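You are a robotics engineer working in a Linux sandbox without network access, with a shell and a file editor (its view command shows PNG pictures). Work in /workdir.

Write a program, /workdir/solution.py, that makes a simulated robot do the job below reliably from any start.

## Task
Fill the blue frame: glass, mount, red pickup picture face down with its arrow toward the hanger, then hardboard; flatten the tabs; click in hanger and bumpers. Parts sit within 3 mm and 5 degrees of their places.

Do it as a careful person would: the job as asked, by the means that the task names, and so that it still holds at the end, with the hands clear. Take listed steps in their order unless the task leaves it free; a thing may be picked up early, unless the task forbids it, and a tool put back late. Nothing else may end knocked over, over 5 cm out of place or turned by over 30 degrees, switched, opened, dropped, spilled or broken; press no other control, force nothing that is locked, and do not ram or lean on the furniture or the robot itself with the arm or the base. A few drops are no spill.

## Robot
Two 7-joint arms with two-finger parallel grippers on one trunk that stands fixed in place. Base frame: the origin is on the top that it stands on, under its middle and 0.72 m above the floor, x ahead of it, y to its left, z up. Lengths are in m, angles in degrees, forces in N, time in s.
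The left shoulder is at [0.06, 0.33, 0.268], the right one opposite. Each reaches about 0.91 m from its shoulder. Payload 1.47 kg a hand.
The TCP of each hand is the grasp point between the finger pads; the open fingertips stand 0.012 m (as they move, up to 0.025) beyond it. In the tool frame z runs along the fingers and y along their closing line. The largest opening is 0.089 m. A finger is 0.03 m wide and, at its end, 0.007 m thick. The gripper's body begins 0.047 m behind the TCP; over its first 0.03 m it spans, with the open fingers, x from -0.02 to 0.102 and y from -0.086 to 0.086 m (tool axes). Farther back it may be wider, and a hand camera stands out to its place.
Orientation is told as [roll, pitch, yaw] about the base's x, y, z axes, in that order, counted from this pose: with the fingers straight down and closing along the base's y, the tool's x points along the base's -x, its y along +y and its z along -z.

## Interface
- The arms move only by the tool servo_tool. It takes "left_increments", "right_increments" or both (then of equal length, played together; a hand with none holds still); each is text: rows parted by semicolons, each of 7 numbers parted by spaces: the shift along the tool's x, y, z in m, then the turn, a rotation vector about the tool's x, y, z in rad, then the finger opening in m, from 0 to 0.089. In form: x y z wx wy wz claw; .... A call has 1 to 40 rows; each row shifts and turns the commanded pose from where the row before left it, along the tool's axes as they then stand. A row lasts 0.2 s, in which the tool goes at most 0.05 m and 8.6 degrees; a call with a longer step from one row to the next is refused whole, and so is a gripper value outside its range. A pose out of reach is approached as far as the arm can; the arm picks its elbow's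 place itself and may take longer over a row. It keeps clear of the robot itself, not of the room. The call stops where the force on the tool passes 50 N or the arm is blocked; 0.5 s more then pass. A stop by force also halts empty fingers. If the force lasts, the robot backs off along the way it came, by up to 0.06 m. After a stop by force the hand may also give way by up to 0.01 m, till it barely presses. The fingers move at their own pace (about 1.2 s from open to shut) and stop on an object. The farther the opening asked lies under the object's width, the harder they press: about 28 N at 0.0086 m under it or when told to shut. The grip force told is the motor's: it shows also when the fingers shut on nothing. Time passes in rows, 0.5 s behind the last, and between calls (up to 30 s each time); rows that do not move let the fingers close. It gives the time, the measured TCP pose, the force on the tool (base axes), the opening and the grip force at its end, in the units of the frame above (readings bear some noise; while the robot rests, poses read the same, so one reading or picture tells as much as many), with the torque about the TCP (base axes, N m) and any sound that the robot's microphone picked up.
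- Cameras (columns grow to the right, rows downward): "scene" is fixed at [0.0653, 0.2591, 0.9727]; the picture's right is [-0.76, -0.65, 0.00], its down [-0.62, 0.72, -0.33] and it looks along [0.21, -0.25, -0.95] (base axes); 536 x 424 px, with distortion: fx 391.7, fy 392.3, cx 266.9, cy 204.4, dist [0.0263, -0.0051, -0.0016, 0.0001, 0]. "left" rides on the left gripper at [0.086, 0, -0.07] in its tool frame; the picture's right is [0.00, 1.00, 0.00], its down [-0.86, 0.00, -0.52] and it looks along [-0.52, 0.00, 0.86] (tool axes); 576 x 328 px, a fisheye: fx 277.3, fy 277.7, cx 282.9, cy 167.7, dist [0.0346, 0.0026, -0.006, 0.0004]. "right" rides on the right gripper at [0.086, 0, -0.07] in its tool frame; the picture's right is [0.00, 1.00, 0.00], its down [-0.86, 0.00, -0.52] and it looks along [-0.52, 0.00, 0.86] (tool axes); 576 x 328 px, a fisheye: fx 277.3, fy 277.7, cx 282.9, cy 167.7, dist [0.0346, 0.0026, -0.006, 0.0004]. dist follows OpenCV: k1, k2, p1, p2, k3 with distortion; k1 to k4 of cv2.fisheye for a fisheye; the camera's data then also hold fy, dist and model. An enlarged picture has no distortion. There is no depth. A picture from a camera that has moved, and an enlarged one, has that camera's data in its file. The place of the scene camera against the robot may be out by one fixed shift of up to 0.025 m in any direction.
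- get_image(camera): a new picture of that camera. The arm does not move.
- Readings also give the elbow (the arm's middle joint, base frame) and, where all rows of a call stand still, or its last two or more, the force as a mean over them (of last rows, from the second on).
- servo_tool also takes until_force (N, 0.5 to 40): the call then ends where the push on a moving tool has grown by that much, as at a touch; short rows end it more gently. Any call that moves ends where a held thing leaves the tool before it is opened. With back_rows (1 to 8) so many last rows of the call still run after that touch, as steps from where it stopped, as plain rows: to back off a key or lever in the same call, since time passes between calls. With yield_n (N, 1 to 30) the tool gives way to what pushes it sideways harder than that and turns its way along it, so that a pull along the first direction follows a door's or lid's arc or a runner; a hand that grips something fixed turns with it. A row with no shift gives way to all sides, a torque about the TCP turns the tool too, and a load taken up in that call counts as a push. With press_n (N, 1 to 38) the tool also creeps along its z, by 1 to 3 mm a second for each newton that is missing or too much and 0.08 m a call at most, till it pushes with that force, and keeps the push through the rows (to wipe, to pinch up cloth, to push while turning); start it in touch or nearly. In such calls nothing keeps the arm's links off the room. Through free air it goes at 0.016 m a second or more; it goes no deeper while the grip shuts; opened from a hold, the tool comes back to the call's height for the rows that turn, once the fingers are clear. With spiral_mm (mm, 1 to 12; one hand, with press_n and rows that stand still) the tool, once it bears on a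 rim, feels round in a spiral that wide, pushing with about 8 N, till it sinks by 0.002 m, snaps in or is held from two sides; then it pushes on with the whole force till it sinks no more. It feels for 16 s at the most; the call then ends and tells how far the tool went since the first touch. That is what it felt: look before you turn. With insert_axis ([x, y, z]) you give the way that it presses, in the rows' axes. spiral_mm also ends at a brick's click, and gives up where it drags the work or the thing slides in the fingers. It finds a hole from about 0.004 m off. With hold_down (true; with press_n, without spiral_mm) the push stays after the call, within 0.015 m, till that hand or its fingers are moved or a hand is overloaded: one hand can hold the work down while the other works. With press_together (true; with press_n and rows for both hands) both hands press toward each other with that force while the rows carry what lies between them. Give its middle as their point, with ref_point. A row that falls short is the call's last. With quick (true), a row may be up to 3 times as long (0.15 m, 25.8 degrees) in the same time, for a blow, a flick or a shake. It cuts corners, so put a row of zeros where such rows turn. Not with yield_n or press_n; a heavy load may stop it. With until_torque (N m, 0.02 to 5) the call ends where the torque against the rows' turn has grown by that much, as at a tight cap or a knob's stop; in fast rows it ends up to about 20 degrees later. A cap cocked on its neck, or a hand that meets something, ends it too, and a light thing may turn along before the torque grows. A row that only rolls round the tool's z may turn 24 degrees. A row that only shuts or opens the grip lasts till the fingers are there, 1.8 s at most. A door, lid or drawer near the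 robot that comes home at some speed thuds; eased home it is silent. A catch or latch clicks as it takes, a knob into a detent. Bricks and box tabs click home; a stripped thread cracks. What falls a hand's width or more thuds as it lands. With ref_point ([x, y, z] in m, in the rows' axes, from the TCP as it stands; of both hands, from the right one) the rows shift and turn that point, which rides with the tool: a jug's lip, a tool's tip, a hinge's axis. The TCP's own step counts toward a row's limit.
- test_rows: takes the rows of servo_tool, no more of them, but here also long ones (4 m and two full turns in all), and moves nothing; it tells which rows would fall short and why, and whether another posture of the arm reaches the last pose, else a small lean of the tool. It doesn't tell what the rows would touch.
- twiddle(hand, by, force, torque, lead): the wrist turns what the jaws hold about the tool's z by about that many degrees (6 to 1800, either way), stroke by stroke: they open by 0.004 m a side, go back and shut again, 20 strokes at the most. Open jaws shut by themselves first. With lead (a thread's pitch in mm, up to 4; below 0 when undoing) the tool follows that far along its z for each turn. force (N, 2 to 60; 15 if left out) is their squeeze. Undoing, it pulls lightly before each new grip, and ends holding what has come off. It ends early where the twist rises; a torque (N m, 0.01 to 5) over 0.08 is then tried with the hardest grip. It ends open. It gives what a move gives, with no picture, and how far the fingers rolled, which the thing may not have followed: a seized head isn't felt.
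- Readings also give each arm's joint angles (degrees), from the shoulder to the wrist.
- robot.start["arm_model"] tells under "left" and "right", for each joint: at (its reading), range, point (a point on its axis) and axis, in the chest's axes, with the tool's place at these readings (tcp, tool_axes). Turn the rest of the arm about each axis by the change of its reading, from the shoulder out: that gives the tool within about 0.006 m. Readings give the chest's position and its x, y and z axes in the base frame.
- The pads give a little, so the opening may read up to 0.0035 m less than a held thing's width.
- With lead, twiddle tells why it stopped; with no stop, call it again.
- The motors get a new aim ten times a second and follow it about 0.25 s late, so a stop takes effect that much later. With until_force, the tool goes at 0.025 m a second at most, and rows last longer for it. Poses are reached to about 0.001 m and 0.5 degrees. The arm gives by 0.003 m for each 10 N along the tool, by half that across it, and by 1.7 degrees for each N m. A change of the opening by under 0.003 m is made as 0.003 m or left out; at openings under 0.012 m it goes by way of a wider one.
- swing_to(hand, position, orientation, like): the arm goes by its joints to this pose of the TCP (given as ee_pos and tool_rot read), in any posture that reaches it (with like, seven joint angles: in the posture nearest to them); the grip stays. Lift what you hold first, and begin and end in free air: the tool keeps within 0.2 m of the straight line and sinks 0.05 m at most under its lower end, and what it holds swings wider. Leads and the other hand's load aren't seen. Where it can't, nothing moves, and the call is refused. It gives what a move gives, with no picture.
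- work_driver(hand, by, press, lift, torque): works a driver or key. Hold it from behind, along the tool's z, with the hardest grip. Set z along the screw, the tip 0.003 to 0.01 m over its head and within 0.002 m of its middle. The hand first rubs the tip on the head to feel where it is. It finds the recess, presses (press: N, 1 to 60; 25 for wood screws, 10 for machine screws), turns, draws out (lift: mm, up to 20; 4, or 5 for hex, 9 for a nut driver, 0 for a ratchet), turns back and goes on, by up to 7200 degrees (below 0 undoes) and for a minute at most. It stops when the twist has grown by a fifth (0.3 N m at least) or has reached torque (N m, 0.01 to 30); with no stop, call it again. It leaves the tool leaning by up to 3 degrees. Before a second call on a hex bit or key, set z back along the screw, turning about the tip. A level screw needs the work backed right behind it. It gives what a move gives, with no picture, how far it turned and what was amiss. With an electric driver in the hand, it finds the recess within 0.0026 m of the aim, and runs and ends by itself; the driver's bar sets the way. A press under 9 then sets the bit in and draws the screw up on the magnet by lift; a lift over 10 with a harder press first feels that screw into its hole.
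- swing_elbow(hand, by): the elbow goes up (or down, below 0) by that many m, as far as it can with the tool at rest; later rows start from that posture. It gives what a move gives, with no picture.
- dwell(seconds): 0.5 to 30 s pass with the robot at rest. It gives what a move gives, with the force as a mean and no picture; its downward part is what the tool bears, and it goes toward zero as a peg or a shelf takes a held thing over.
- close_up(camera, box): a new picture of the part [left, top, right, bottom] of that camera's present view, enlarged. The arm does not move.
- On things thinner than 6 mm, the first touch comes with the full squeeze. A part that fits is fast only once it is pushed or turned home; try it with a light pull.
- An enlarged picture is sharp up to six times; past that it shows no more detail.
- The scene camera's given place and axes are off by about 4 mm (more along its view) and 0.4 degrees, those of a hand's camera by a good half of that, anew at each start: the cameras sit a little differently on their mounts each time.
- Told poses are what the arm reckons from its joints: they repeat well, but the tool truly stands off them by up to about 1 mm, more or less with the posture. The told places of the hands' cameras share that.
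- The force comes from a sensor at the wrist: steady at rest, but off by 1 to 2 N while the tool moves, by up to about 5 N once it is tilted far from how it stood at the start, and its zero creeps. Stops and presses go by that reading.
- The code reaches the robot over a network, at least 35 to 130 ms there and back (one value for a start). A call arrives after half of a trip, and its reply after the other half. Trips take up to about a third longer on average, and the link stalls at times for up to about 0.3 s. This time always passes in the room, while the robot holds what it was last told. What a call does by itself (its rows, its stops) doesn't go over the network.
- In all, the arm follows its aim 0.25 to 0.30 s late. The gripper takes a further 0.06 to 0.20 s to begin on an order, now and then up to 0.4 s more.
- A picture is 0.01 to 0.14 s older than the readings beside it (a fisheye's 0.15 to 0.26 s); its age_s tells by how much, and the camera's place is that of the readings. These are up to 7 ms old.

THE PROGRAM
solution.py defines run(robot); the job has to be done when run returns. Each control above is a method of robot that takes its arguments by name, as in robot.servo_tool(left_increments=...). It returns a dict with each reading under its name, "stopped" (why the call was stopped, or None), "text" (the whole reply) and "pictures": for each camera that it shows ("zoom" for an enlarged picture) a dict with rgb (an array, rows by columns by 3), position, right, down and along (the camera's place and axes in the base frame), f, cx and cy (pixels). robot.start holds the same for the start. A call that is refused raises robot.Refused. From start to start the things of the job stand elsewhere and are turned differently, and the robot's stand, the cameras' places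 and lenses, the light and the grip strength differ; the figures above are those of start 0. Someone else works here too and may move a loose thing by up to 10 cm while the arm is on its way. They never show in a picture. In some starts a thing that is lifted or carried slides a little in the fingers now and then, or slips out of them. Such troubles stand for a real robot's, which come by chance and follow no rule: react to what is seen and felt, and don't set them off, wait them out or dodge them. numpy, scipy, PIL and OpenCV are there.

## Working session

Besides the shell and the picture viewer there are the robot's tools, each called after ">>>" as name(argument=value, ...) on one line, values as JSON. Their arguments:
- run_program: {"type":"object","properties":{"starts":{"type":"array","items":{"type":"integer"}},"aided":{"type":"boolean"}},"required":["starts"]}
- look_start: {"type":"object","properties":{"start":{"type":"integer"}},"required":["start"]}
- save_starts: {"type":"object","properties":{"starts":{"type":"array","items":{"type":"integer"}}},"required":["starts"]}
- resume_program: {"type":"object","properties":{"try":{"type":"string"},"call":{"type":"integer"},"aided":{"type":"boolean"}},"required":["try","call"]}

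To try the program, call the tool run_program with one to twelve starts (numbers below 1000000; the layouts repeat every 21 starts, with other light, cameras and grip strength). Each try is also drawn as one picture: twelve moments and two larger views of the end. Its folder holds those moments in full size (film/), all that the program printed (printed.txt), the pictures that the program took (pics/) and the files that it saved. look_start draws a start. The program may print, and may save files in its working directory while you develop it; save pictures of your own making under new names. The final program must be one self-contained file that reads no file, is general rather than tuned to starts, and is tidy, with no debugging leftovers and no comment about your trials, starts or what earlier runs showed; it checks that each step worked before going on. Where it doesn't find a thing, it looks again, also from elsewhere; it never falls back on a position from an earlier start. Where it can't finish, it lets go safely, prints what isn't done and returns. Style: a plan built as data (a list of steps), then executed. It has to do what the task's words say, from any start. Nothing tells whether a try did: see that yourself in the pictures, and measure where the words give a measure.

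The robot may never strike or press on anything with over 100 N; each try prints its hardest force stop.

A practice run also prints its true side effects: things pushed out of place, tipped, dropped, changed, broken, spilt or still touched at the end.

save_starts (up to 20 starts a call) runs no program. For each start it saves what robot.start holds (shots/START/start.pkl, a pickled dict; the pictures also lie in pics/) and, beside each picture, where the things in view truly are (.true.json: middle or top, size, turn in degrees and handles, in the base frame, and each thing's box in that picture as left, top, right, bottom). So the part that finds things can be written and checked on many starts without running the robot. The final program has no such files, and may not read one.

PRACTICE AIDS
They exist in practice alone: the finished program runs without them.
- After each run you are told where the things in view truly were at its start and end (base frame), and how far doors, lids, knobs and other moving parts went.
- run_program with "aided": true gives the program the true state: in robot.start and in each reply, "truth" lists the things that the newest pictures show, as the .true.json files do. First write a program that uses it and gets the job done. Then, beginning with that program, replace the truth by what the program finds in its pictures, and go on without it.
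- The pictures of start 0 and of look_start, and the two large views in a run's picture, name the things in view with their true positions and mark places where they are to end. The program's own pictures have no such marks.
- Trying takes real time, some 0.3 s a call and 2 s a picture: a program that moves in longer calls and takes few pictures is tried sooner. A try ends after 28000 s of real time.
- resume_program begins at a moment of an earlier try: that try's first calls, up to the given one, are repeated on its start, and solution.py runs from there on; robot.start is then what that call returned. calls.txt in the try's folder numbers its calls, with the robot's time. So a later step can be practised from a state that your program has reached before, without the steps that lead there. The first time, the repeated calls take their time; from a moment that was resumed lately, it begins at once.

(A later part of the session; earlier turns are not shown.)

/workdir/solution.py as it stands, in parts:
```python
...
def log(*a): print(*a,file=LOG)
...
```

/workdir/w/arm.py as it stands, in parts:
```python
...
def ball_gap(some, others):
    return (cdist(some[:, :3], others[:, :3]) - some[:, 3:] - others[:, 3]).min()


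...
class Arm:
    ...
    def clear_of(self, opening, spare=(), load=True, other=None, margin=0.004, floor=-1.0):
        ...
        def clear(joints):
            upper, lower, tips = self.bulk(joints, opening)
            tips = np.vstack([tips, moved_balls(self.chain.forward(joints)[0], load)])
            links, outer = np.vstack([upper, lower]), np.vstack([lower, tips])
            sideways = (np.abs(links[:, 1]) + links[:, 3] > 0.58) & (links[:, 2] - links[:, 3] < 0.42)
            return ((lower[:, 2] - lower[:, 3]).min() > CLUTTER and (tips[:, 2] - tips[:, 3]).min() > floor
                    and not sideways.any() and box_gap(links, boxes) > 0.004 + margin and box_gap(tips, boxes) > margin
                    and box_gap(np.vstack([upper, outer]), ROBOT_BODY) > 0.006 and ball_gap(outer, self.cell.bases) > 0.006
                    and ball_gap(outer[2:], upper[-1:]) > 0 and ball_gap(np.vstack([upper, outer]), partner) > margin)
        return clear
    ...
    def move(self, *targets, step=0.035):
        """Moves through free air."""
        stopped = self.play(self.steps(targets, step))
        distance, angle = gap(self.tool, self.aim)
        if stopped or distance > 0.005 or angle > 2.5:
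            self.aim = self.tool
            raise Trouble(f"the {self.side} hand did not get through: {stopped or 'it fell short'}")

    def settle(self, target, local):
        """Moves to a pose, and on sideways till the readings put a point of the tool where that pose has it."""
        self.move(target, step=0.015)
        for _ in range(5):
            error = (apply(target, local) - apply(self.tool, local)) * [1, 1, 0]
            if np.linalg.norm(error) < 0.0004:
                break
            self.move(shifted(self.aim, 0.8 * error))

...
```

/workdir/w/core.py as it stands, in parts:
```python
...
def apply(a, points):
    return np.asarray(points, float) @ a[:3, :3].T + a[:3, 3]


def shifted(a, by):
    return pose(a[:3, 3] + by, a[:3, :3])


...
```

```bash
cd /workdir; cat w/job.py; cat w/main_dev.py; cat w/dev.py; cat w/build.py; cat w/lg.sh; cat w/mock.py
```

```text
# --------------------------------------------------------------------------- the job
TIP = np.array([0, 0, fingertip(0)])
SHEET_GRIP, SHEET_OPENING = 0.02, 0.028
SHEET_SEARCH = np.array([(0, 0), (1.2, 0.5), (-1.2, 0.5), (0, 2), (2.5, 1), (-2.5, 1)]) / 1000
# Views as (yaw, pitch, sidestep), for the left hand; the right one takes them mirrored.
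CALIBRATION_VIEWS = [(90, 20, 0.22), (180, 20, -0.22), (270, 20, 0.22), (180, -10, 0.15), (110, 0, -0.22)]
SURVEY_VIEWS = [(90, 10), (180, 10), (270, 20), (135, -5)]


def around(yaw, pitch, widths=(0, 20, -20, 40, -40)):
    """Camera angles, from the wished ones outward."""
    return [(yaw + wider, pitch + steeper) for steeper in (0, 10, -10) for wider in widths]


def require(condition, complaint):
    if not condition:
        raise Trouble(complaint)


class Bench(Cell):
    """Knows where the frame and the other things are."""

    def __init__(self, robot):
        super().__init__(robot)
        self.frame = None
        self.views = []
        self.racked, self.arrow_side = {}, 1
        self.things["unexplored"] = (BENCH, np.array([0.3, 0.6, RACK_TOP + 0.006]))

    def set_frame(self, frame):
        self.frame = frame
        self.things["frame"] = (frame @ pose([0, 0, -0.01]), np.r_[FRAME_HALF, 0.01])

    def survey(self, arms):
        """Pictures of the bench from above."""
        return [arm.look(np.array([0.27, arm.sign * 0.27, 0]), 0.25, 0.42, around(arm.sign * yaw, pitch))
                for arm in arms for yaw, pitch in SURVEY_VIEWS]

    def find_frame(self):
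        for arm in self.arms:
            arm.grip(OPEN)
            arm.park()
        rough = spot_frame([View(self.robot.get_image(camera="scene")["pictures"]["scene"])])
        if rough is None:
            rough = spot_frame(self.survey(self.arms))
        require(rough is not None, "the blue frame is not in sight")
        self.set_frame(rough)

    def see_frame(self, arm):
        """Looks at the frame, and around if it is not where it was."""
        for yaw in (180, 130, 230):
            view = arm.look(self.frame[:3, 3], 0.17, 0.3, around(yaw, 20))
            frame = fit_frame(view, self.frame)
            if frame is not None:
                self.set_frame(frame)
                return view
            rough = spot_frame([arm.wide()], self.frame, (0.25, 0.25))
            if rough is not None:
                self.set_frame(rough if rough[:3, 1] @ self.frame[:3, 1] > 0 else rough @ pose(rotation=turn(Z, 180)))
        raise Trouble("the frame is not to be seen")

    def calibrate(self, side):
        """Finds how a hand's camera sits, and which side of the frame takes the hanger, from the frame's holes."""
        arm = getattr(self, side)
        arm.other.park()
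        self.see_frame(arm)
        frame, views = self.frame, []
        for yaw, pitch, aside in CALIBRATION_VIEWS:
            view = arm.look(frame[:3, 3], 0.17, 0.3, around(arm.sign * yaw, pitch), arm.sign * aside)
            views.append((view, fit(FRAME, [view], frame, (0.006, 0.006, 0.002, 0, 0, 2))[0]))
        ways = [([(view, find_holes(view, at @ way)) for view, at in views], frame @ way)
                for way in (pose(), pose(rotation=turn(Z, 180)))]
        sightings, frame = max(ways, key=lambda way: sum(len(holes) for _, holes in way[0]))
        sightings = [(view, holes) for view, holes in sightings if len(holes) >= 4]
        require(sum(len(holes) > 4 for _, holes in sightings) >= 4, "too few of the frame's holes show")
        frame, arm.correction, sound = calibrate(sightings, frame)
        log('CAL', side, six(frame), six(arm.correction), sound, [len(h) for _, h in sightings])  #DEV
        require(sound, "the views of the frame do not agree")
        self.set_frame(frame)
        for view, _ in views:
            view.camera = view.told @ arm.correction
        self.views += [view for view, _ in views] + self.survey([arm])

    def find_sheets(self):
        """Finds the sheets in their rack and tells them apart; their y is turned to the picture's front."""
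        views, self.views = self.views or self.survey(self.arms), []
        sheets = spot_sheets(views)
        require(sheets is not None, "the sheets are not in sight")
        sheets = [fit(SHEET, views, at, (0.004, 0.002, 0.001, 0, 0, 1.5), at)[0] for at in sheets]
        colours = [edge_colour(views, at) for at in sheets]
        glass = int(np.argmax([green / red for red, green, _ in colours]))
        hardboard, *papers = sorted(set(range(4)) - {glass}, key=lambda k: colours[k].sum())
        middle = (sheets[papers[0]][:3, 3] + sheets[papers[1]][:3, 3]) / 2 - Z * 0.045
        arm, matches = self.nearest_first(middle)[0], []
        arm.other.park()
        for way in (pose(), pose(rotation=turn(Z, 180))):
            view = arm.look(middle, 0.125, 0.33, around(azimuth((sheets[0] @ way)[:3, 1]), 7))
            matches += [(match, k, side, way) for k in papers for match, side in zip(arrow_match(view, sheets[k]), (1, -1))]
        match, picture, self.arrow_side, way = max(matches, key=lambda m: m[0])
        log('SHEETS', np.round(colours), [round(float(m[0]), 2) for m in matches], [six(s) for s in sheets])  #DEV
        require(match > 0.5, "the arrow on the picture does not show")
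        numbers = {"glass": glass, "mount": sum(papers) - picture, "picture": picture, "hardboard": hardboard}
        self.racked = {name: sheets[k] @ way for name, k in numbers.items()}
        for name, at in self.racked.items():
            self.things[name] = (at @ pose([0, 0, -SHEET_WIDTH / 2]), np.array([SHEET_LENGTH, 0.004, SHEET_WIDTH]) / 2)
            self.things["slot for " + name] = (at_height(at, 0), np.array([0.065, 0.022, 0.028]))
        self.things.pop("unexplored", None)
        self.all_views = views


class Sheets(Bench):
    """Lays the sheets into the frame."""

    def bed(self, name):
        """The height of a sheet's bed over the frame's upper side."""
        return sum(itertools.takewhile(lambda t: t != THICKNESS[name], THICKNESS.values())) - RECESS_DEPTH

    def layings(self, name):
        """Ways (side, lean, last lean) to tip a sheet into the frame; side 1 brings its upper edge to the hanger."""
        sides = [self.arrow_side] if name == "picture" else [self.arrow_side, -self.arrow_side]
        return [(side, *leans) for leans in ((30, 30), (25, 20), (20, 10), (15, 0)) for side in sides]

    def laying(self, name, held, way):
        """Tool poses: over the recess, with the sheet standing in it, and then letting it sink on one finger."""
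        (side, lean, last_lean), up = way, self.frame[:3, 2]
        ahead = side * self.frame[:3, 1]
        foot = apply(self.frame, [0, -side * (RECESS_HALF[1] - 0.0025 - THICKNESS[name] / 2), self.bed(name)])
        tipping = np.cross(up, ahead)
        standing = placed(turn(tipping, lean) @ basis(ahead, up), [0, 0, -SHEET_WIDTH], foot) @ inverse(held)
        path = [shifted(standing, up * 0.045 + ahead * 0.006), shifted(standing, up * 0.016), standing]
        finger = np.array([0, math.copysign(SHEET_OPENING / 2, standing[:3, 1] @ ahead), fingertip(SHEET_OPENING)])
        beside = tipping * ((standing[:3, 3] - foot) @ tipping)
        last_tilt = 90 - math.degrees(math.asin((0.012 - self.bed(name)) / SHEET_WIDTH))
        for share in np.linspace(0, 1, 14):
            tilt = lean + 8 + share * (last_tilt - lean - 8)
            edge = foot + SHEET_WIDTH * turn(tipping, tilt) @ up + beside
            path.append(placed(turn(tipping, share * (last_lean - lean)) @ standing[:3, :3],
                               finger - Z * (0.017 - 0.011 * share), edge))
        return path + [shifted(path[-1], ahead * 0.012), shifted(path[-1], ahead * 0.012 + up * 0.05)]

    def fetch_sheet(self, name):
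        sheet = self.racked[name]
        arm = self.nearest_first(sheet[:3, 3])[0]
        arm.other.park()
        out = sheet[:3, 0] * np.sign((self.frame[:3, 3] - sheet[:3, 3]) @ sheet[:3, 0])
        grips = [placed(downward(azimuth(way)), TIP, sheet[:3, 3] - Z * SHEET_GRIP + out * offset)
                 for offset in (0, 0.012, 0.024) for way in (-out, out)]
        free = arm.clear_of(SHEET_OPENING, spare=["frame", name])
        options = (grip for way in self.layings(name) for grip in grips
                   if arm.posture_for(self.laying(name, inverse(grip) @ sheet, way), free) is not None)
        arm.grip(0.022)
        grip = arm.approach(options, lambda at: [shifted(at, Z * 0.05), at, shifted(at, Z * 0.05), shifted(at, Z * 0.05 + out * 0.19)],
                            arm.clear_of(0.022, spare=[name]))
        view = arm.zoom(sheet[:3, 3], 0.1)
        edge, share = fit(SHEET, [view], sheet, (0, 0.002, 0, 0, 0, 0), sheet, [(fingers(0.022), arm.tool)])
        log('RACKED', name, share, six(inverse(sheet) @ edge))  #DEV
        require(share > 0.25, f"the {name} is not in its slot")
        require(not arm.feel(grip, force=4, step=0.004), f"the fingers met something at the {name}")
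        arm.grip(0.0)
        require(abs(arm.width - THICKNESS[name]) < 0.0009, f"the fingers did not close on the {name}")
        arm.holds, arm.held = name, inverse(arm.tool) @ sheet
        del self.things[name], self.racked[name]
        arm.move(shifted(grip, Z * 0.05), step=0.012)
        arm.move(shifted(arm.aim, out * 0.19))
        return arm

    def check_sheet(self, arm, side):
        """Measures with the other hand's camera how the sheet lies in the fingers, and where the frame is."""
        sheet = arm.tool @ arm.held
        angles = around(azimuth(side * self.frame[:3, 1]), -5, (0, 15, -15, 30, -30, 45, -45, 60, -60))
        angles += around(azimuth(-side * self.frame[:3, 1]), -35, (0, 20, -20, 40, -40, 60, -60))
        view = arm.other.look(apply(sheet, [0, 0, -0.12]), 0.16, 0.33, angles)
        hand = [(fingers(arm.width), arm.tool)]
        sheet, share = fit(SHEET, [view], sheet, (0.004, 0, 0.004, 0, 3, 0), pose(apply(arm.tool, TIP), sheet[:3, :3]), hand)
        frame = fit_frame(view, self.frame, hand + [(SHEET, sheet)])
        log('INHAND', arm.holds, round(share, 2), six(inverse(arm.tool @ arm.held) @ sheet), frame is not None and six(inverse(self.frame) @ frame))  #DEV
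        require(share > 0.3, f"the {arm.holds} does not show in the fingers")
        arm.held = inverse(arm.tool) @ sheet
        require(frame is not None, "the frame has been moved")
        self.set_frame(frame)

    def lay_sheet(self, name):
        arm = next((arm for arm in self.arms if arm.holds == name), None) or self.fetch_sheet(name)
        way = arm.approach(self.layings(name), lambda way: self.laying(name, arm.held, way),
                           arm.clear_of(SHEET_OPENING, spare=["frame"], load=False))
        self.check_sheet(arm, way[0])
        over, low, standing, *sinking, aside, away = path = self.laying(name, arm.held, way)
        if not arm.can_follow(arm.joints, path, arm.clear_of(SHEET_OPENING, spare=["frame"], load=False)):
            arm.other.park()
        arm.move(over)
        for slip in SHEET_SEARCH:
            shift = self.frame[:3, :3] @ [slip[0], slip[1] * way[0], 0]
            arm.settle(shifted(low, shift), apply(arm.held, [0, 0, -SHEET_WIDTH]))
            touched = arm.feel(shifted(arm.aim, standing[:3, 3] - low[:3, 3] - Z * 0.005), force=2)
            height = arm.tool[2, 3] - standing[2, 3]
            log('STAND', name, way, touched, height * 1000)  #DEV
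            if touched and height < -0.6 * self.bed(name):
                break
        else:
            arm.move(over)
            raise Trouble(f"the {name} does not come to stand in the recess")
        arm.grip(SHEET_OPENING)
        arm.holds = None
        arm.move(*sinking, step=0.015)
        arm.move(aside, step=0.002)
        arm.move(away)
        self.robot.say(name, 'frame')  #DEV
        rise = self.rise(arm, name, way[0])
        log('RISE', name, rise * 1000)  #DEV

    def rise(self, arm, name, side):
        """Feels how far a sheet's last edge stands above where it should lie."""
        def plan(yaw):
            spots = [placed(downward(yaw), TIP, apply(self.frame, [0, side * y, z])) for y, z in ((0.079, 0), (0.051, 0))]
            return [shifted(at, Z * lift) for at in spots for lift in (0.03, -0.008, 0.03)]
        arm.grip(0.0)
        yaw = arm.approach(azimuth(self.frame[:3, 0]) + np.array([0, 180]), plan, arm.clear_of(0.0, spare=["frame"]))
        heights = []
        for over, low in (plan(yaw)[:2], plan(yaw)[3:5]):
            arm.move(over, shifted(low, Z * 0.02))
            arm.feel(shifted(low, -Z * 0.005), force=2.5)
            heights.append(apply(inverse(self.frame), apply(arm.tool, TIP))[2])
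            arm.move(over)
        log('HEIGHTS', np.array(heights) * 1000)  #DEV
        return heights[1] - heights[0] - self.bed(name) - THICKNESS[name]


class Tabs(Sheets):
    """Folds the tabs down with one hand while the other holds the frame."""

    def folding(self, tab, way):
        """Tool poses that take a fingertip's corner round a tab's hinge, and the one that presses the tab flat."""
        yaw, pitch, roll = way
        rotation = tab[:3, :3] @ downward(yaw, pitch, roll)
        low_side = -np.sign(round(rotation[2, 0], 2)) * 0.009
        corner = TIP + [low_side, math.copysign(0.0065, rotation[:, 1] @ tab[:3, 1]), 0]
        track = [(-0.011, 0.035), (-0.011, 0.01), (0.003, 0.01), (0.009, 0.008), (0.0145, 0.006), (0.016, 0.003), (0.016, -0.004), (0.016, 0.035)]
        return [placed(rotation, corner, apply(tab, [0, y, z])) for y, z in track]

    def holding(self, way):
        """Tool poses that put the shut fingers on the hardboard, leaning outward."""
        bearing, reach, lean, yaw = way
        spot = apply(self.frame, np.clip(reach * heading(bearing) @ self.frame[:3, :3], [-0.055, -0.03, 0], [0.055, 0.03, 0]))
        at = placed(turn(heading(bearing + 90), lean) @ downward(bearing + yaw), TIP, spot)
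        return [shifted(at, Z * lift) for lift in (0.05, 0.012, -0.008)]

    def fold_tabs(self, arm, numbers):
        holder = arm.other
        ways = [(yaw, pitch, roll) for pitch, roll in sorted(itertools.product((0, 15, -15), (0, 15, -15)), key=lambda a: 2 * abs(a[0]) + abs(a[1]))
                for yaw in (0, 180)]

        def leaves_room(way):
            joints = holder.posture_for(self.holding(way)[::-1], holder.clear_of(0.0, spare=["frame"]))
            return joints is not None and all(any(
                arm.posture_for(self.folding(self.frame @ TABS[number], fold), arm.clear_of(0.0, spare=["frame"], other=(joints, 0.0), margin=0.008))
                is not None for fold in ways) for number in numbers)
        arm.park()
        for hand in self.arms:
            hand.grip(0.0)
        holds = [(holder.sign * 90 + swing, 0.06, lean, yaw) for lean in (20, 30) for swing in (0, 25, -25, 50, -50) for yaw in (90, -90)]
        over, low, deep = self.holding(holder.approach(filter(leaves_room, holds), self.holding, holder.clear_of(0.0, spare=["frame"])))
        holder.move(low)
        require(holder.feel(deep), "the hardboard is not under the fingers")
        holder.play([holder.aim] * 8, press_n=28, hold_down=True)
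        for number in numbers:
            tab = self.frame @ TABS[number]
            way = arm.approach(ways, lambda way: self.folding(tab, way), arm.clear_of(0.0, spare=["frame"]))
            _, start, *track, flat, away = self.folding(tab, way)
            arm.move(start, step=0.012)
            arm.play(arm.steps(track, 0.003))
            arm.feel(flat, force=12)
            log('TAB', number, way, apply(inverse(tab), apply(arm.tool, TIP)) * 1000, holder.force)  #DEV
            arm.back_off(Z * 0.035)
        holder.back_off(Z * 0.06)

    def flatten_tabs(self):
        self.left.park()
        self.right.grip(OPEN)
        self.see_frame(self.right)
        order = sorted(range(len(TABS)), key=lambda number: (self.frame @ TABS[number])[1, 3])
        self.fold_tabs(self.left, order[3:])
        self.fold_tabs(self.right, order[:3])
        self.left.park()
        self.right.grip(OPEN)
        self.robot.tag = 'tabs'  #DEV
        self.see_frame(self.right)
        self.robot.say('tab', 'frame')  #DEV
        self.right.look(self.frame[:3, 3], 0.13, 0.25, around(-90, 0))
        self.robot.say('tab', 'frame')  #DEV


def dump(job):
    d={k:v for k,v in job.__dict__.items() if k not in('robot','readings','left','right','arms','lenses','bases','views','all_views')}
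    d['_arms']=[{k:getattr(a,k) for k in('correction','holds','held','opening')} for a in job.arms]
    return d
def run(robot):
    robot=Spy(robot); job=JOB(robot); first=0
    if RESUME:
        import base64
        first,d=pickle.loads(base64.b64decode(RESUME))
        for a,s in zip(job.arms,d.pop('_arms')): a.__dict__.update(s)
        job.__dict__.update(d)
    for k,(name,*args) in enumerate(STEPS):
        if k<first: continue
        log('STEP',k,name,args,'call',robot.n,'t',robot.last['t']); robot.tag=name+' '+' '.join(map(str,args))
        pickle.dump((k,dump(job)),open('state%02d.pkl'%k,'wb'))
        try: getattr(job,name)(*args)
        except Exception as e:
            log(traceback.format_exc()); print('FAILED',name,args,repr(e)); return
    print('done',robot.last['t'])
JOB=Tabs
STEPS=[('find_frame',),('calibrate','right'),('calibrate','left'),('find_sheets',)]+[('lay_sheet',n) for n in THICKNESS]+[('flatten_tabs',)]


ARM_MODEL = {'left': {'at': [61.67, -30.41, -24.45, 125.7, -12.21, 82.55, -138.11], 'range': [[-175.0, 175.0], [-116.0, 118.0], [-175.0, 175.0], [-3.0, 181.0], [-175.0, 175.0], [-95.0, 178.0], [-175.0, 175.0]], 'point': [[0.06, 0.33, 0.0], [0.06, 0.33, 0.0], [-0.0104, 0.4605, 0.2527], [0.0283, 0.4346, 0.2769], [0.2995, 0.2136, 0.3078], [0.2995, 0.2136, 0.3078], [0.3562, 0.1629, 0.2109]], 'axis': [[0.0, 0.0, -1.0], [0.8802, 0.4745, 0.0], [0.2402, -0.4455, -0.8625], [0.6319, 0.7462, -0.2095], [-0.7386, 0.6617, 0.1291], [0.6673, 0.7448, 0.0002], [-0.0005, 0.0002, 1.0]], 'slides': [False, False, False, False, False, False, False], 'tcp': [0.3562, 0.1628, 0.0611], 'tool_axes': [[-1.0, -0.0005, -0.0005], [-0.0005, 1.0, -0.0002], [0.0005, -0.0002, -1.0]]}, 'right': {'at': [63.31, -22.95, -24.49, 122.5, -9.52, 78.78, -137.59], 'range': [[-175.0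, 175.0], [-116.0, 118.0], [-175.0, 175.0], [-3.0, 181.0], [-175.0, 175.0], [-95.0, 178.0], [-175.0, 175.0]], 'point': [[0.06, -0.33, 0.0], [0.06, -0.33, 0.0], [0.0087, -0.4321, 0.2698], [0.0479, -0.4025, 0.2885], [0.3154, -0.1753, 0.2965], [0.3154, -0.1753, 0.2965], [0.3715, -0.1241, 0.1994]], 'axis': [[0.0, 0.0, 1.0], [-0.8935, 0.4491, 0.0], [-0.1751, -0.3484, 0.9208], [-0.6417, 0.7497, 0.1616], [0.7238, 0.6617, -0.1954], [-0.6748, 0.738, -0.0006], [-0.0002, -0.001, -1.0]], 'slides': [False, False, False, False, False, False, False], 'tcp': [0.3715, -0.1242, 0.0496], 'tool_axes': [[-1.0, -0.0005, 0.0002], [-0.0005, 1.0, -0.001], [-0.0002, -0.001, -1.0]]}}
import pickle,os,traceback,functools
np.set_printoptions(precision=2, suppress=True, linewidth=200)
LOG=open('log.txt','w',buffering=1)
def log(*a): print(*a,file=LOG)
def six(T): return np.r_[T[:3,3]*1000,np.degrees(rotvec(T[:3,:3]))]
class Spy:
    def __init__(s, robot, verbose=True):
        s.r=robot; s.start=dict(robot.start); s.Refused=robot.Refused; s.n=0; s.last=robot.start; s.truth=robot.start.get('truth'); s.verbose=verbose; s.tag=''
        s.start.setdefault('arm_model',ARM_MODEL)
        if 'left' not in (s.start.get('pictures') or {}) or 'right' not in s.start['pictures']:
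            s.start['pictures']={h:robot.get_image(camera=h)['pictures'][h] for h in('left','right')}; s.n=2
        pickle.dump(s.start,open('start.pkl','wb'))
    def __getattr__(s,name):
        f=getattr(s.r,name)
        def call(**kw):
            try: r=f(**kw)
            except s.Refused as e:
                log('REFUSED',name,{k:v for k,v in kw.items() if 'incre' not in k},str(e)[:300]); raise
            s.n+=1
            if 'truth' in r: s.truth=r['truth']
            if 'left_ee_pos' in r:
                s.last=r
                if s.verbose:
                  for h in ('left','right'):
                    if h+'_increments' in kw or kw.get('hand')==h or (name=='dwell'):
                        extra={k:v for k,v in kw.items() if 'incre' not in k and k not in('hand','position','orientation','like')}
                        odd={k:v for k,v in r.items() if k not in('stopped','text','t','truth','pictures','stops so far') and not k.startswith(('left','right','chest','stopped in'))}
                        st=r['stopped'] or ''
                        if 'as much as was asked' in st: st='TOUCH'
                        log('#%d %.0f %s %s'%(s.n,r['t'],name[:2],h[0]),np.array(r[h+'_ee_pos'])*1000,np.round(r[h+'_tool_rot']).astype(int),'F',np.array(r[h+'_contact_force']),'w',round(r[h+'_grip_width']*1000,1),'q',np.round(r[h+'_joint angles']).astype(int),extra or '',st,odd or '')
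            if name=='test_rows' and 'fall short' in r['text']: log('#%d'%s.n,'TEST',r['text'][r['text'].find('('):][:150])
            if name in('get_image','close_up'):
                p=list(r['pictures'].values())[0]
                pickle.dump(dict(pic=p,tag=s.tag,camera=kw['camera'],read={k:v for k,v in s.last.items() if k not in('pictures','truth')},truth=r.get('truth')),open('p%03d.pkl'%s.n,'wb'))
                if s.verbose: log('#%d'%s.n,'pic',kw['camera'],kw.get('box',''),s.tag)
            return r
        return call
    def true(s,name):
        if not s.truth: return []
        t=s.truth['things'] if isinstance(s.truth,dict) else s.truth
        return [x for x in t if name in x['name']]
    def say(s,*names):
        for n in names:
            for x in s.true(n): log('   TRUE',x['name'],x['centre'],x.get('yaw'),x.get('tilt'),x.get('foot_top_z'),x.get('now',''))
# build.py [RUN STEP] : development build, optionally resuming at a step of a run
import sys,base64,glob,re,os
src=''.join(open(f'/workdir/w/{f}.py').read() for f in ('core','see','arm','job','dev'))
res=None
if len(sys.argv)>2:
    d=sorted(glob.glob(f'/workdir/runs/*{sys.argv[1]}'))[-1]; k=int(sys.argv[2])
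    res=base64.b64encode(open(f'{d}/state{k:02d}.pkl','rb').read()).decode()
    print(os.path.basename(d),[l for l in open(d+'/log.txt') if l.startswith(f'STEP {k} ')][0].strip())
src+=f'\nRESUME={res!r}\n'+open(os.environ.get('MAIN','/workdir/w/main_dev.py')).read()
open('/workdir/solution.py','w').write(src); compile(src,'s','exec')
#!/bin/bash
# lg.sh RUN [pattern] : the log's notes (no pattern) or its matching lines
R=$(ls -d /workdir/runs/*$1 | tail -1)
if [ -z "$2" ]; then grep -v -E '^#|^  File|^    |^Traceback' $R/log.txt; else sed 's/ q \[[^]]*\]//' $R/log.txt | sed -n "$2"; fi | sed -E 's/ +/ /g; s/array//g; s/np.float64//g' | cut -c1-${W:-240}
# kinematic stand-in for the robot, for planning tests
import os; os.environ['MORE']='job'
exec(open('/workdir/w/off.py').read())
QUIET=True
def log(*a):
    if not QUIET: print(*a)
class Refused(Exception): pass
class Mock:
    Refused=Refused
    def __init__(s,start,read=None):
        s.start=dict(start); s.tag=''; s.n=0
        if read: s.start.update(read)
        s.r={k:v for k,v in s.start.items() if k!='pictures'}; s.r['stopped']=None
        s.ch={h:Chain(start['arm_model'][h],pose(start['chest position'],np.array(start['chest axes']).T)) for h in('left','right')}
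        for h in s.ch: s.set(h,np.array(s.r[h+'_joint angles'],float))
        s.start.update(s.r)
    def set(s,h,q,T=None):
        T=s.ch[h].forward(q)[0] if T is None else T
        s.r=dict(s.r); s.r[h+'_joint angles']=q; s.r[h+'_ee_pos']=T[:3,3].copy(); s.r[h+'_tool_rot']=Rotation.from_matrix(T[:3,:3]@TOOL_DOWN.T).as_euler('xyz',degrees=True); s.r['T'+h]=T
    def say(s,*a): pass
    def swing_to(s,hand,position,orientation,like):
        T=pose(position,Rotation.from_euler('xyz',orientation,degrees=True).as_matrix()@TOOL_DOWN); s.n+=1
        s.set(hand,np.array(like),T); s.r['stopped']=None; return s.r
    def test_rows(s,**k): return {'text':'ok'}
    def servo_tool(s,**k):
        s.n+=1
        for h in s.ch:
            if h+'_increments' in k:
                T=s.r['T'+h]; path=[]
                for row in k[h+'_increments'].split(';'):
                    v=np.array(row.split(),float); T=T@nudge(v); path.append(T)
                q=s.ch[h].follow(s.r[h+'_joint angles'],path)
                if q is None: s.r=dict(s.r,stopped='fell short (mock)'); return s.r
                s.set(h,q[-1],T); s.r[h+'_grip_width']=v[6]
        s.r['stopped']=None; return s.r
def restore(job,run,k):
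    _,d=pickle.load(open(rundir(run)+'/state%02d.pkl'%k,'rb'))
    for a,s in zip(job.arms,d.pop('_arms')): a.__dict__.update(s)
    job.__dict__.update(d)
def shot(n): return pickle.load(open(f'/workdir/shots/{n}/start.pkl','rb'))
def why(a,joints,opening,spare=(),other=None):
    boxes={n:b for n,b in a.cell.things.items() if n not in spare}
    upper,lower,tips=a.bulk(joints,opening); partner=np.vstack(a.other.bulk(*(other or (a.other.joints,a.other.opening)))[:2])
    links,outer=np.vstack([upper,lower]),np.vstack([lower,tips])
    g=dict(low=(lower[:,2]-lower[:,3]).min()-CLUTTER,body=box_gap(np.vstack([upper,outer]),ROBOT_BODY)-.006,bases=ball_gap(outer,a.cell.bases)-.006,sh=ball_gap(outer[2:],upper[-1:]),partner=ball_gap(np.vstack([upper,outer]),partner)-.004,
      side=-1 if ((np.abs(links[:,1])+links[:,3]>0.58)&(links[:,2]-links[:,3]<0.42)).any() else 1)
    for n,b in boxes.items(): g['L'+n]=box_gap(links,[b])-.008; g['T'+n]=box_gap(tips,[b])-.004
    return {k:round(float(v)*1000,1) for k,v in g.items() if v<0}
```

```bash
cd /workdir; cat w/off.py; cat w/pk.py; cat w/a5.py; cat w/e11.py; cat w/e10.py; cat w/e8.py; ls runs | tail -12; cat start0/pics/000_scene.true.json 2>/dev/null | head -c 300; ls shots/0 shots/0/pics
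```

```text
import glob,pickle,sys,os
for _f in ('core','see','arm')+tuple(os.environ.get('MORE','').split()): exec(compile(open(f'/workdir/w/{_f}.py').read(),_f,'exec'))
np.set_printoptions(precision=2, suppress=True, linewidth=200)
def rundir(run): return sorted(glob.glob(f'/workdir/runs/*{run}'))[-1]
def load(run,n=None):
    out=[]
    for f in sorted(glob.glob(rundir(run)+'/p[0-9]*.pkl'),key=lambda f:int(os.path.basename(f)[1:-4])):
        k=int(os.path.basename(f)[1:-4])
        if n is not None and k not in n: continue
        d=pickle.load(open(f,'rb')); d['n']=k
        if d['camera']!='scene':
            r=d['read']; h=d['camera']
            d['tool']=pose(r[h+'_ee_pos'],Rotation.from_euler('xyz',r[h+'_tool_rot'],degrees=True).as_matrix()@TOOL_DOWN)
        out.append(d)
    return out
def six(T): return np.r_[T[:3,3]*1000,np.degrees(rotvec(T[:3,:3]))]
def things(d):
    t=d['truth']; return (t['things'] if isinstance(t,dict) else t) or []
def known(P):
    k={}
    for d in P:
        for t in things(d): k[(t['name'],tuple(np.round(t['centre'],2)))]=t
    return list(k.values())
def draw(view,shape=None,at=None,blockers=(),size=None,G=.75):
    im=np.ascontiguousarray((255*(view.rgb[:,:,::-1]/255.)**G).astype(np.uint8))
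    for s,a in (shape if isinstance(shape,list) else [(shape,at)] if shape else []):
        for p in view.project(s.edges(a,view,blockers)[0]): cv2.circle(im,tuple(np.round(p*16).astype(int)),16,(0,0,255),-1,cv2.LINE_AA,4)
    return im if size is None else cv2.resize(im,None,fx=size/im.shape[1],fy=size/im.shape[1],interpolation=cv2.INTER_AREA)
def tile(ims,cols,out='/workdir/w/t.png'):
    H=max(i.shape[0] for i in ims); W=max(i.shape[1] for i in ims); T=np.zeros((-(-len(ims)//cols)*H,cols*W,3),np.uint8)
    for k,i in enumerate(ims): T[k//cols*H:k//cols*H+i.shape[0],k%cols*W:k%cols*W+i.shape[1]]=i if i.ndim==3 else i[...,None]
    cv2.imwrite(out,T)
DATA=['018_start0','018_start8']+['019_start%d'%s for s in (11,16,17,19,23,26)]
# pk.py run cols scale n1 n2 ... -> w/t.png
import sys,pickle,numpy as np,cv2,os,glob
run=sys.argv[1]
run=sorted(glob.glob(f'/workdir/runs/*{run}'))[-1]
cols=int(sys.argv[2]); S=float(sys.argv[3]); ims=[]
ns=sys.argv[4:]
if not ns: ns=[os.path.basename(f)[1:-4] for f in sorted(glob.glob(run+'/p[0-9]*.pkl'))]
for n in ns:
    im=pickle.load(open(f'{run}/p{int(n):03d}.pkl','rb'))['pic']['rgb'][:,:,::-1]
    im=(255*(im/255.)**float(os.environ.get('G',0.75))).astype(np.uint8)
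    im=cv2.resize(im,None,fx=S,fy=S,interpolation=cv2.INTER_AREA)
    cv2.putText(im,str(n),(4,14),0,0.5,(0,255,255),1); ims.append(im)
H=max(i.shape[0] for i in ims); W=max(i.shape[1] for i in ims)
rows=-(-len(ims)//cols); T=np.zeros((rows*H,cols*W,3),np.uint8)
for k,i in enumerate(ims): T[k//cols*H:k//cols*H+i.shape[0],k%cols*W:k%cols*W+i.shape[1]]=i
cv2.imwrite('/workdir/w/t.png',T)
exec(open('/workdir/w/off.py').read())
cal=pickle.load(open('/workdir/w/cal.pkl','rb')); ims=[]
rng=np.random.default_rng(0)
for run in DATA:
    P=load(run); K=known(P); groups={}
    for d in P:
        if d['tag'] in('brass hanger','wall bumper'):
            v=View(d['pic'],cal[run,d['camera']]); c=v.on_plane(np.array([288.,288]),Z*0.008)
            t=min([t for t in K if t['name']==d['tag']],key=lambda t:np.linalg.norm(np.array(t['centre'])-c))
            groups.setdefault(tuple(t['centre']),(t,[]))[1].append(v)
    for t,V in groups.values():
        kind=t['name'].split()[1]; t0=time.time(); V=V[:2]
        R=find_part(kind,V,np.array(t['centre'])+np.r_[rng.normal(0,0.004,2),0])
        e,s,roll,at=R[0]; others=[r for r in R if r[2]!=roll or gap(r[3],at)[1]>30]
        print(run[4:],kind,len(V),'true',t['yaw'],t['tilt'],t['foot_top_z'],'| roll',roll,'err',(apply(at,[0,0,0.0015])-t['centre'])*1000,'yaw %.0f'%azimuth(at[:3,0]),'ev %.0f sh %.2f'%(e*1000,s),'next',others[0][2],'%.0f'%(others[0][0]*1000),'%.0fs'%(time.time()-t0))
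        ims.append(draw(V[0],PARTS[kind],at)[110:466,110:466])
tile([cv2.resize(i,(250,250),interpolation=cv2.INTER_AREA) for i in ims],6)
def tip(w): return 0.0115+0.055*(math.sqrt(1-(w/0.11-0.148)**2)-0.75)
def run(robot):
    robot=Spy(robot); c=Cell(robot); a=c.left; b=c.right
    def go(arm,T): arm.swing(T,arm.chain.postures(T)[0])
    def test(arm,*path):
        P=[arm.aim]
        for t in path: P+=between(P[-1],t,0.004,3)
        r=robot.test_rows(**{arm.side+'_increments':arm.rows(P[1:41])}); log('TEST',len(P)-1,{k:v for k,v in r.items() if k not in('truth','pictures','text')})
    go(a,pose([0.40,0.30,0.30],downward(180)))
    # hanger at (0.178,-0.151), yaw 9, pegs toward +y
    Hc=np.array([0.178,-0.1515,0.006]); R=downward(-81); w=0.044; tp=np.array([0,0,tip(w)])
    b.opening=0.056
    go(b,placed(R,tp,Hc+Z*0.08)); b.move(b.aim); b.zoom([213,60,353,200])
    b.move(placed(R,tp,Hc+Z*0.03)); b.zoom([213,90,353,230])
    b.move(placed(R,tp,Hc-Z*0.003),step=0.004,until_force=3); b.zoom([213,130,353,270]); b.grip(0.03); b.zoom([213,130,353,270]); robot.say('hanger')
    b.move(shifted(b.aim,Z*0.12))
    M=np.array([0.33,0.0,0.12]); loc=tp-Z*0.003
    G=downward(90,45)   # leaning toward +y? 
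    G=downward(90,-45)
    go(b,placed(G,loc,M)); b.zoom([213,130,353,270]); robot.say('hanger')
    log('G axes',G.T)
    # taker: z along giver's +x, closing along giver's z
    for sgn in (1,-1):
        K=np.array([sgn*G[:,1], sgn*G[:,2], G[:,0]]).T
        log(np.linalg.det(K),a.chain.postures(placed(K,[0,0,0.085],M)))
    K=np.array([G[:,1], G[:,2], G[:,0]]).T
    if K[0,0]<0: K=K@turn(Z,180)
    a.opening=0.026; a.move(a.aim)
    go(a,placed(K,[0,0,0.085],M)); a.zoom([213,60,353,200]); a.wide(); b.wide()
    test(a,placed(K,[0,0,0.02],M))
    a.move(placed(K,[0,0,0.045],M),step=0.01); a.zoom([213,110,353,250])
    a.move(placed(K,[0,0,0.0265],M),step=0.004,until_force=3); a.zoom([213,130,353,270]); b.zoom([213,130,353,270]); robot.say('hanger')
    a.grip(0.0); log(c.readings['right_contact_force']); b.grip(0.056); robot.say('hanger'); a.zoom([213,130,353,270])
    b.move(b.aim@pose([0,0,-0.08])); a.zoom([213,130,353,270]); robot.say('hanger')
    go(b,pose([0.35,-0.55,0.3],downward(180)))
    F=pose([0.295,0.01,0.02],turn(Z,-90)); H=apply(F,[0,0.077,0])
    R=downward(90); tp=[0,0,0.025]
    go(a,placed(R,tp,H+Z*0.05)); a.zoom([213,90,353,230]); a.move(placed(R,tp,H+Z*0.016)); a.zoom([213,130,353,270])
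    a.move(shifted(a.aim,-Z*0.02),until_force=3,step=0.002); a.zoom([213,130,353,270]); robot.say('hanger')
    a.play([a.aim]*2,press_n=35,spiral_mm=3); a.zoom([213,130,353,270]); robot.say('hanger','frame')
    a.grip(0.026); a.move(shifted(a.aim,Z*0.06)); a.zoom([213,90,353,230]); robot.say('hanger','frame')
    # near the right base
    for P,yaw,pitch in (([0.133,-0.286],210,0),([0.133,-0.286],30,0),([0.133,-0.286],30,10),([0.127,-0.254],16,0)):
        R=downward(yaw,pitch); T=placed(R,tp,[P[0]+0.12*math.cos(.55),P[1]+0.12*math.sin(.55),0.06])
        try:
            a.move(at_height(a.aim,0.15)); go(a,T); test(a,placed(R,tp,[*P,0.01]))
        except Exception as e: log('X',repr(e))
def tip(w): return 0.0115+0.055*(math.sqrt(1-(w/0.11-0.148)**2)-0.75)
def run(robot):
    robot=Spy(robot); c=Cell(robot); a=c.left; b=c.right
    F=pose([0.295,0.01,0.02],turn(Z,-90))
    T=pose([0.40,0.30,0.30],downward(180)); a.swing(T,a.chain.postures(T)[0])
    R=downward(180); tp=[0,0,tip(0.014)]
    def txt(): log('    TEXT',c.readings['text'][:0], ' | '.join(l for l in c.readings['text'].split('\n') if not l.startswith(('left','right','chest','t:')))[:600])
    for k,(P,hole,off) in enumerate((([0.389,-0.174],[0.101,0.076],[0,0]),([0.194,-0.208],[0.101,-0.076],[0.002,0.0]),([0.187,-0.254],[-0.101,0.076],[0.002,0.002]))):
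        b.opening=0.026
        T=placed(R,tp,[*P,0.06]); 
        if k==0: b.swing(shifted(T,Z*0.05),b.chain.postures(shifted(T,Z*0.05))[0])
        b.move(T); b.zoom([233,90,333,190]); b.move(placed(R,tp,[*P,0.0085]),step=0.01); b.zoom([243,160,323,240]); b.grip(0.0); b.zoom([243,160,323,240]); robot.say('bumper')
        b.move(T); H=apply(F,[*hole,0])+np.r_[off,0]
        b.move(placed(R,tp,H+Z*0.04),placed(R,tp,H+Z*0.012)); b.zoom([243,160,323,240])
        b.move(shifted(b.aim,-Z*0.012),until_force=3,step=0.002); txt(); b.zoom([243,160,323,240])
        if k==0:
            for i in range(14):
                b.move(shifted(b.aim,-Z*0.0012)); txt()
        else:
            b.play([b.aim]*2,press_n=30,spiral_mm=4); txt()
        b.zoom([243,160,323,240]); robot.say('bumper','frame')
        b.aim=b.tool; b.move(shifted(b.aim,Z*0.002)); b.grip(0.026); b.move(shifted(b.aim,Z*0.03)); b.zoom([233,110,333,210]); robot.say('bumper')
        b.grip(0.0); b.move(shifted(b.aim,-Z*0.035),until_force=3,step=0.002); b.play([b.aim]*5,press_n=38); txt(); robot.say('bumper')
        b.move(shifted(b.aim,Z*0.05))
def run(robot):
    robot=Spy(robot); c=Cell(robot); a=c.left; b=c.right
    F=pose([0.295,0.01,0.02],turn(Z,-90)); U,V=F[:3,0],F[:3,1]
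    tipp=[0,0,0.025]
    a.grip(0.0); a.move(pose([0.33,0.2,0.2],downward(90))); b.grip(0.0)
    R=turn(X,20)@downward(-90); P=apply(F,[0.06,0,-0.002])
    T=placed(R,tipp,P+Z*0.1); b.swing(T,b.chain.postures(T)[0])
    b.move(placed(R,tipp,P+Z*0.012)); b.move(placed(R,tipp,P-Z*0.004),until_force=3,step=0.002)
    b.play([b.aim]*8,press_n=25,hold_down=True); log(c.readings['text'].split('chest')[-1][-300:])
    for nm,loc,out,z,tilt in (('near right',[-0.05,0.0665,0],V,0.007,0),('far right',[-0.05,-0.0665,0],-V,0.007,20)):
        P=apply(F,loc); R=turn(np.cross(Z,out),tilt)@turn(X,-10)@downward(90)
        a.move(placed(R,tipp,P+out*0.018+Z*0.04),placed(R,tipp,P+out*0.018+Z*z))
        a.move(shifted(a.aim,-out*0.005))
        for k in range(10):
            a.move(shifted(a.aim,-out*0.002),step=0.001); a.wide(); robot.say(nm,'frame')
        for k in range(6):
            a.move(shifted(a.aim,-Z*0.002)); robot.say(nm)
        a.move(shifted(a.aim,Z*0.05)); a.zoom([130,0,436,300]); robot.say(nm,'frame'); log(c.readings['right_contact_force'])
019_start16
019_start17
019_start19
019_start23
019_start26
020_start1
020_start2
021_start0
022_start0
023_start0
024_start0
025_start0
shots/0:
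pics
start.pkl

shots/0/pics:
000_left.json
000_left.png
000_left.true.json
000_right.json
000_right.png
000_right.true.json
000_scene.json
000_scene.png
000_scene.true.json
```

View /workdir/start0/pics/000_scene.png

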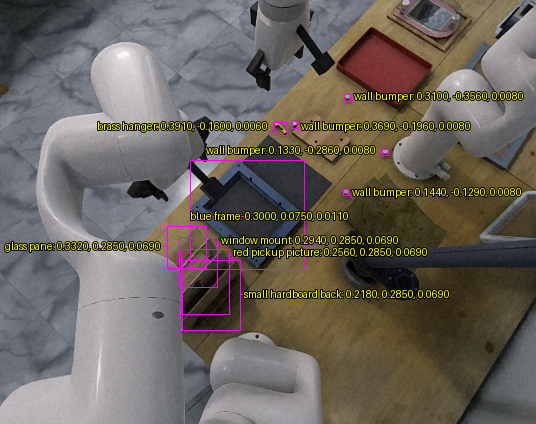

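```bash
cd /workdir; python - <<'E'
import re
s=open('w/arm.py').read()
s=s.replace("ball_gap(outer[2:], upper[-1:]) > 0 and","ball_gap(outer[2:], upper[-1:]) > -0.025 and")
s=s.replace("""        for _ in range(5):
            error = (apply(target, local) - apply(self.tool, local)) * [1, 1, 0]
            if np.linalg.norm(error) < 0.0004:
                break
            self.move(shifted(self.aim, 0.8 * error))""","""        for allowed in (0.0004, 0.0005, 0.0006, 0.0007, 0.0008):
            error = (apply(target, local) - apply(self.tool, local)) * [1, 1, 0]
            if np.linalg.norm(error) < allowed:
                break
            self.move(shifted(self.aim, 0.6 * error))""")
open('w/arm.py','w').write(s)
E
grep -n STEP runs/024_start0/log.txt; grep -n STEP runs/021_start0/log.txt; cat runs/024_start0/calls.txt | head -3;  wc -l runs/024_start0/calls.txt; sed -n '48,52p' runs/024_start0/calls.txt | cut -c1-200; python w/build.py 024_start0 7
```

```text
1:STEP 4 lay_sheet ['glass'] call 2 t 91.6
51:STEP 5 lay_sheet ['mount'] call 46 t 149.8
93:STEP 6 lay_sheet ['picture'] call 86 t 204.6
129:STEP 7 lay_sheet ['hardboard'] call 119 t 254.8
1:STEP 0 find_frame [] call 0 t 0.0
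5:STEP 1 calibrate ['right'] call 3 t 6.8
27:STEP 2 calibrate ['left'] call 23 t 40.8
50:STEP 3 find_sheets [] call 44 t 76.2
59:STEP 4 lay_sheet ['glass'] call 48 t 91.3
1 3.4 s swing_to
2 6.8 s swing_to
3 6.9 s get_image
169 runs/024_start0/calls.txt
48 91.6 s close_up
49 91.7 s get_image
50 91.8 s get_image
51 93.6 s servo_tool
52 96.4 s swing_to
024_start0 STEP 7 lay_sheet ['hardboard'] call 119 t 254.8
```

```bash
cd /workdir; cat > w/build.py <<'E'
# build.py [RUN STEP] : development build, optionally resuming at a step of a run
import sys,base64,glob,re,os
src=''.join(open(f'/workdir/w/{f}.py').read() for f in ('core','see','arm','job','dev'))
res=None
if len(sys.argv)>2:
    d=sorted(glob.glob(f'/workdir/runs/*{sys.argv[1]}'))[-1]; k=int(sys.argv[2])
    res=base64.b64encode(open(f'{d}/state{k:02d}.pkl','rb').read()).decode()
    L=open(d+'/log.txt').read().split('\n'); l=[l for l in L if l.startswith(f'STEP {k} ')][0]
    n=int(re.search(r'call (\d+)',l).group(1))
    end=[l for l in L if l.startswith('END calls')]
    total=len(open(d+'/calls.txt').read().strip().split('\n'))
    off=total-int(end[0].split()[2]) if end else int(os.environ.get('OFF',0))
    print(os.path.basename(d),l.strip(),'=> resume call',n+off)
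src+=f'\nRESUME={res!r}\n'+open(os.environ.get('MAIN','/workdir/w/main_dev.py')).read()
open('/workdir/solution.py','w').write(src); compile(src,'s','exec')
E
python - <<'E'
s=open('/workdir/w/main_dev.py').read()
s=s.replace("print('FAILED',name,args,repr(e)); return","print('FAILED',name,args,repr(e)); break")
s=s.replace("    print('done',robot.last['t'])","    log('END calls',robot.n); print('end',robot.last['t'])")
open('/workdir/w/main_dev.py','w').write(s)
E
OFF=48 python w/build.py 024_start0 7; sed -n '165,169p' runs/024_start0/calls.txt
```

```text
024_start0 STEP 7 lay_sheet ['hardboard'] call 119 t 254.8 => resume call 167
165 250.9 s servo_tool
166 253.8 s servo_tool
167 254.8 s servo_tool
168 258.5 s swing_to
169 259.9 s servo_tool
```

>>> resume_program(try="024_start0", call=167, aided=true)

```text
start 0: the program ran to its end; ended at 416 s after 99 calls; force stops 0; side effects: none; picture: runs/026_start0/film.png
truly, at the start (base frame, m): blue frame middle [0.3, 0.075, 0.011], turned 179.0 degrees; glass pane middle [0.332, 0.285, 0.069], turned 90.0 degrees; window mount middle [0.294, 0.285, 0.069], turned 90.0 degrees; red pickup picture middle [0.256, 0.285, 0.069], turned 90.0 degrees; small hardboard back middle [0.218, 0.285, 0.069], turned 90.0 degrees; wall bumper middle [0.144, -0.129, 0.008], turned -71.0 degrees; wall bumper middle [0.31, -0.356, 0.008], turned 170.0 degrees; wall bumper middle [0.133, -0.286, 0.008], turned 4.0 degrees; wall bumper middle [0.369, -0.196, 0.008], turned 125.0 degrees; brass hanger middle [0.391, -0.16, 0.006], turned -6.0 degrees; near left steel tab middle [0.352, 0.142, 0.026], turned to 100.0 degrees (shut 0.0, open 100.0); near right steel tab middle [0.252, 0.144, 0.026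], turned to 100.0 degrees (shut 0.0, open 100.0); far right steel tab middle [0.248, 0.009, 0.026], turned to 100.0 degrees (shut 0.0, open 100.0); right steel tab middle [0.207, 0.077, 0.026], turned to 100.0 degrees (shut 0.0, open 100.0)
truly, at the end (base frame, m): blue frame middle [0.303, 0.075, 0.011], turned 178.0 degrees; glass pane middle [0.303, 0.074, 0.011], turned -1.0 degrees; red pickup picture middle [0.303, 0.075, 0.014], turned 179.0 degrees; small hardboard back middle [0.303, 0.074, 0.016], turned 179.0 degrees; wall bumper middle [0.144, -0.129, 0.008], turned -71.0 degrees; wall bumper middle [0.31, -0.356, 0.008], turned 170.0 degrees; wall bumper middle [0.133, -0.286, 0.008], turned 4.0 degrees; wall bumper middle [0.369, -0.196, 0.008], turned 125.0 degrees; brass hanger middle [0.391, -0.16, 0.006], turned -6.0 degrees; near left steel tab middle [0.355, 0.132, 0.019], turned to -0.0 degrees (shut 0.0, open 100.0); near right steel tab middle [0.255, 0.135, 0.019], turned to -0.0 degrees (shut 0.0, open 100.0); far left steel tab middle [0.352, 0.014, 0.021], turned to 13.0 degrees (shut 0.0, open 100.0); left steel tab middle [0.387, 0.073, 0.019], turned to -0.0 degrees (shut 0.0, open 100.0); right steel tab middle [0.219, 0.077, 0.019], turned to -0.0 degrees (shut 0.0, open 100.0); far right steel tab middle [0.252, 0.017, 0.019], turned to -0.0 degrees (shut 0.0, open 100.0); rag middle [0.005, -0.14, 0.002], its own corners [[0.096, -0.243, 0.001], [0.115, -0.214, 0.003], [-0.101, -0.205, 0.004], [-0.112, -0.21, 0.001]], 50% lying open
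truly, parts that move: near left steel tab turns from 0 (shut) to 100 (open) degrees: 100 at the start, -0 to 100 on the way, -0 at the end; near right steel tab turns from 0 (shut) to 100 (open) degrees: 100 at the start, -0 to 100 on the way, -0 at the end; far right steel tab turns from 0 (shut) to 100 (open) degrees: 100 at the start, -0 to 100 on the way, -0 at the end; right steel tab turns from 0 (shut) to 100 (open) degrees: 100 at the start, -0 to 100 on the way, -0 at the end; left steel tab turns from 0 (shut) to 100 (open) degrees: 100 at the start, -0 to 100 on the way, -0 at the end; far left steel tab turns from 0 (shut) to 100 (open) degrees: 100 at the start, 13 to 100 on the way, 13 at the end
end 415.6
```

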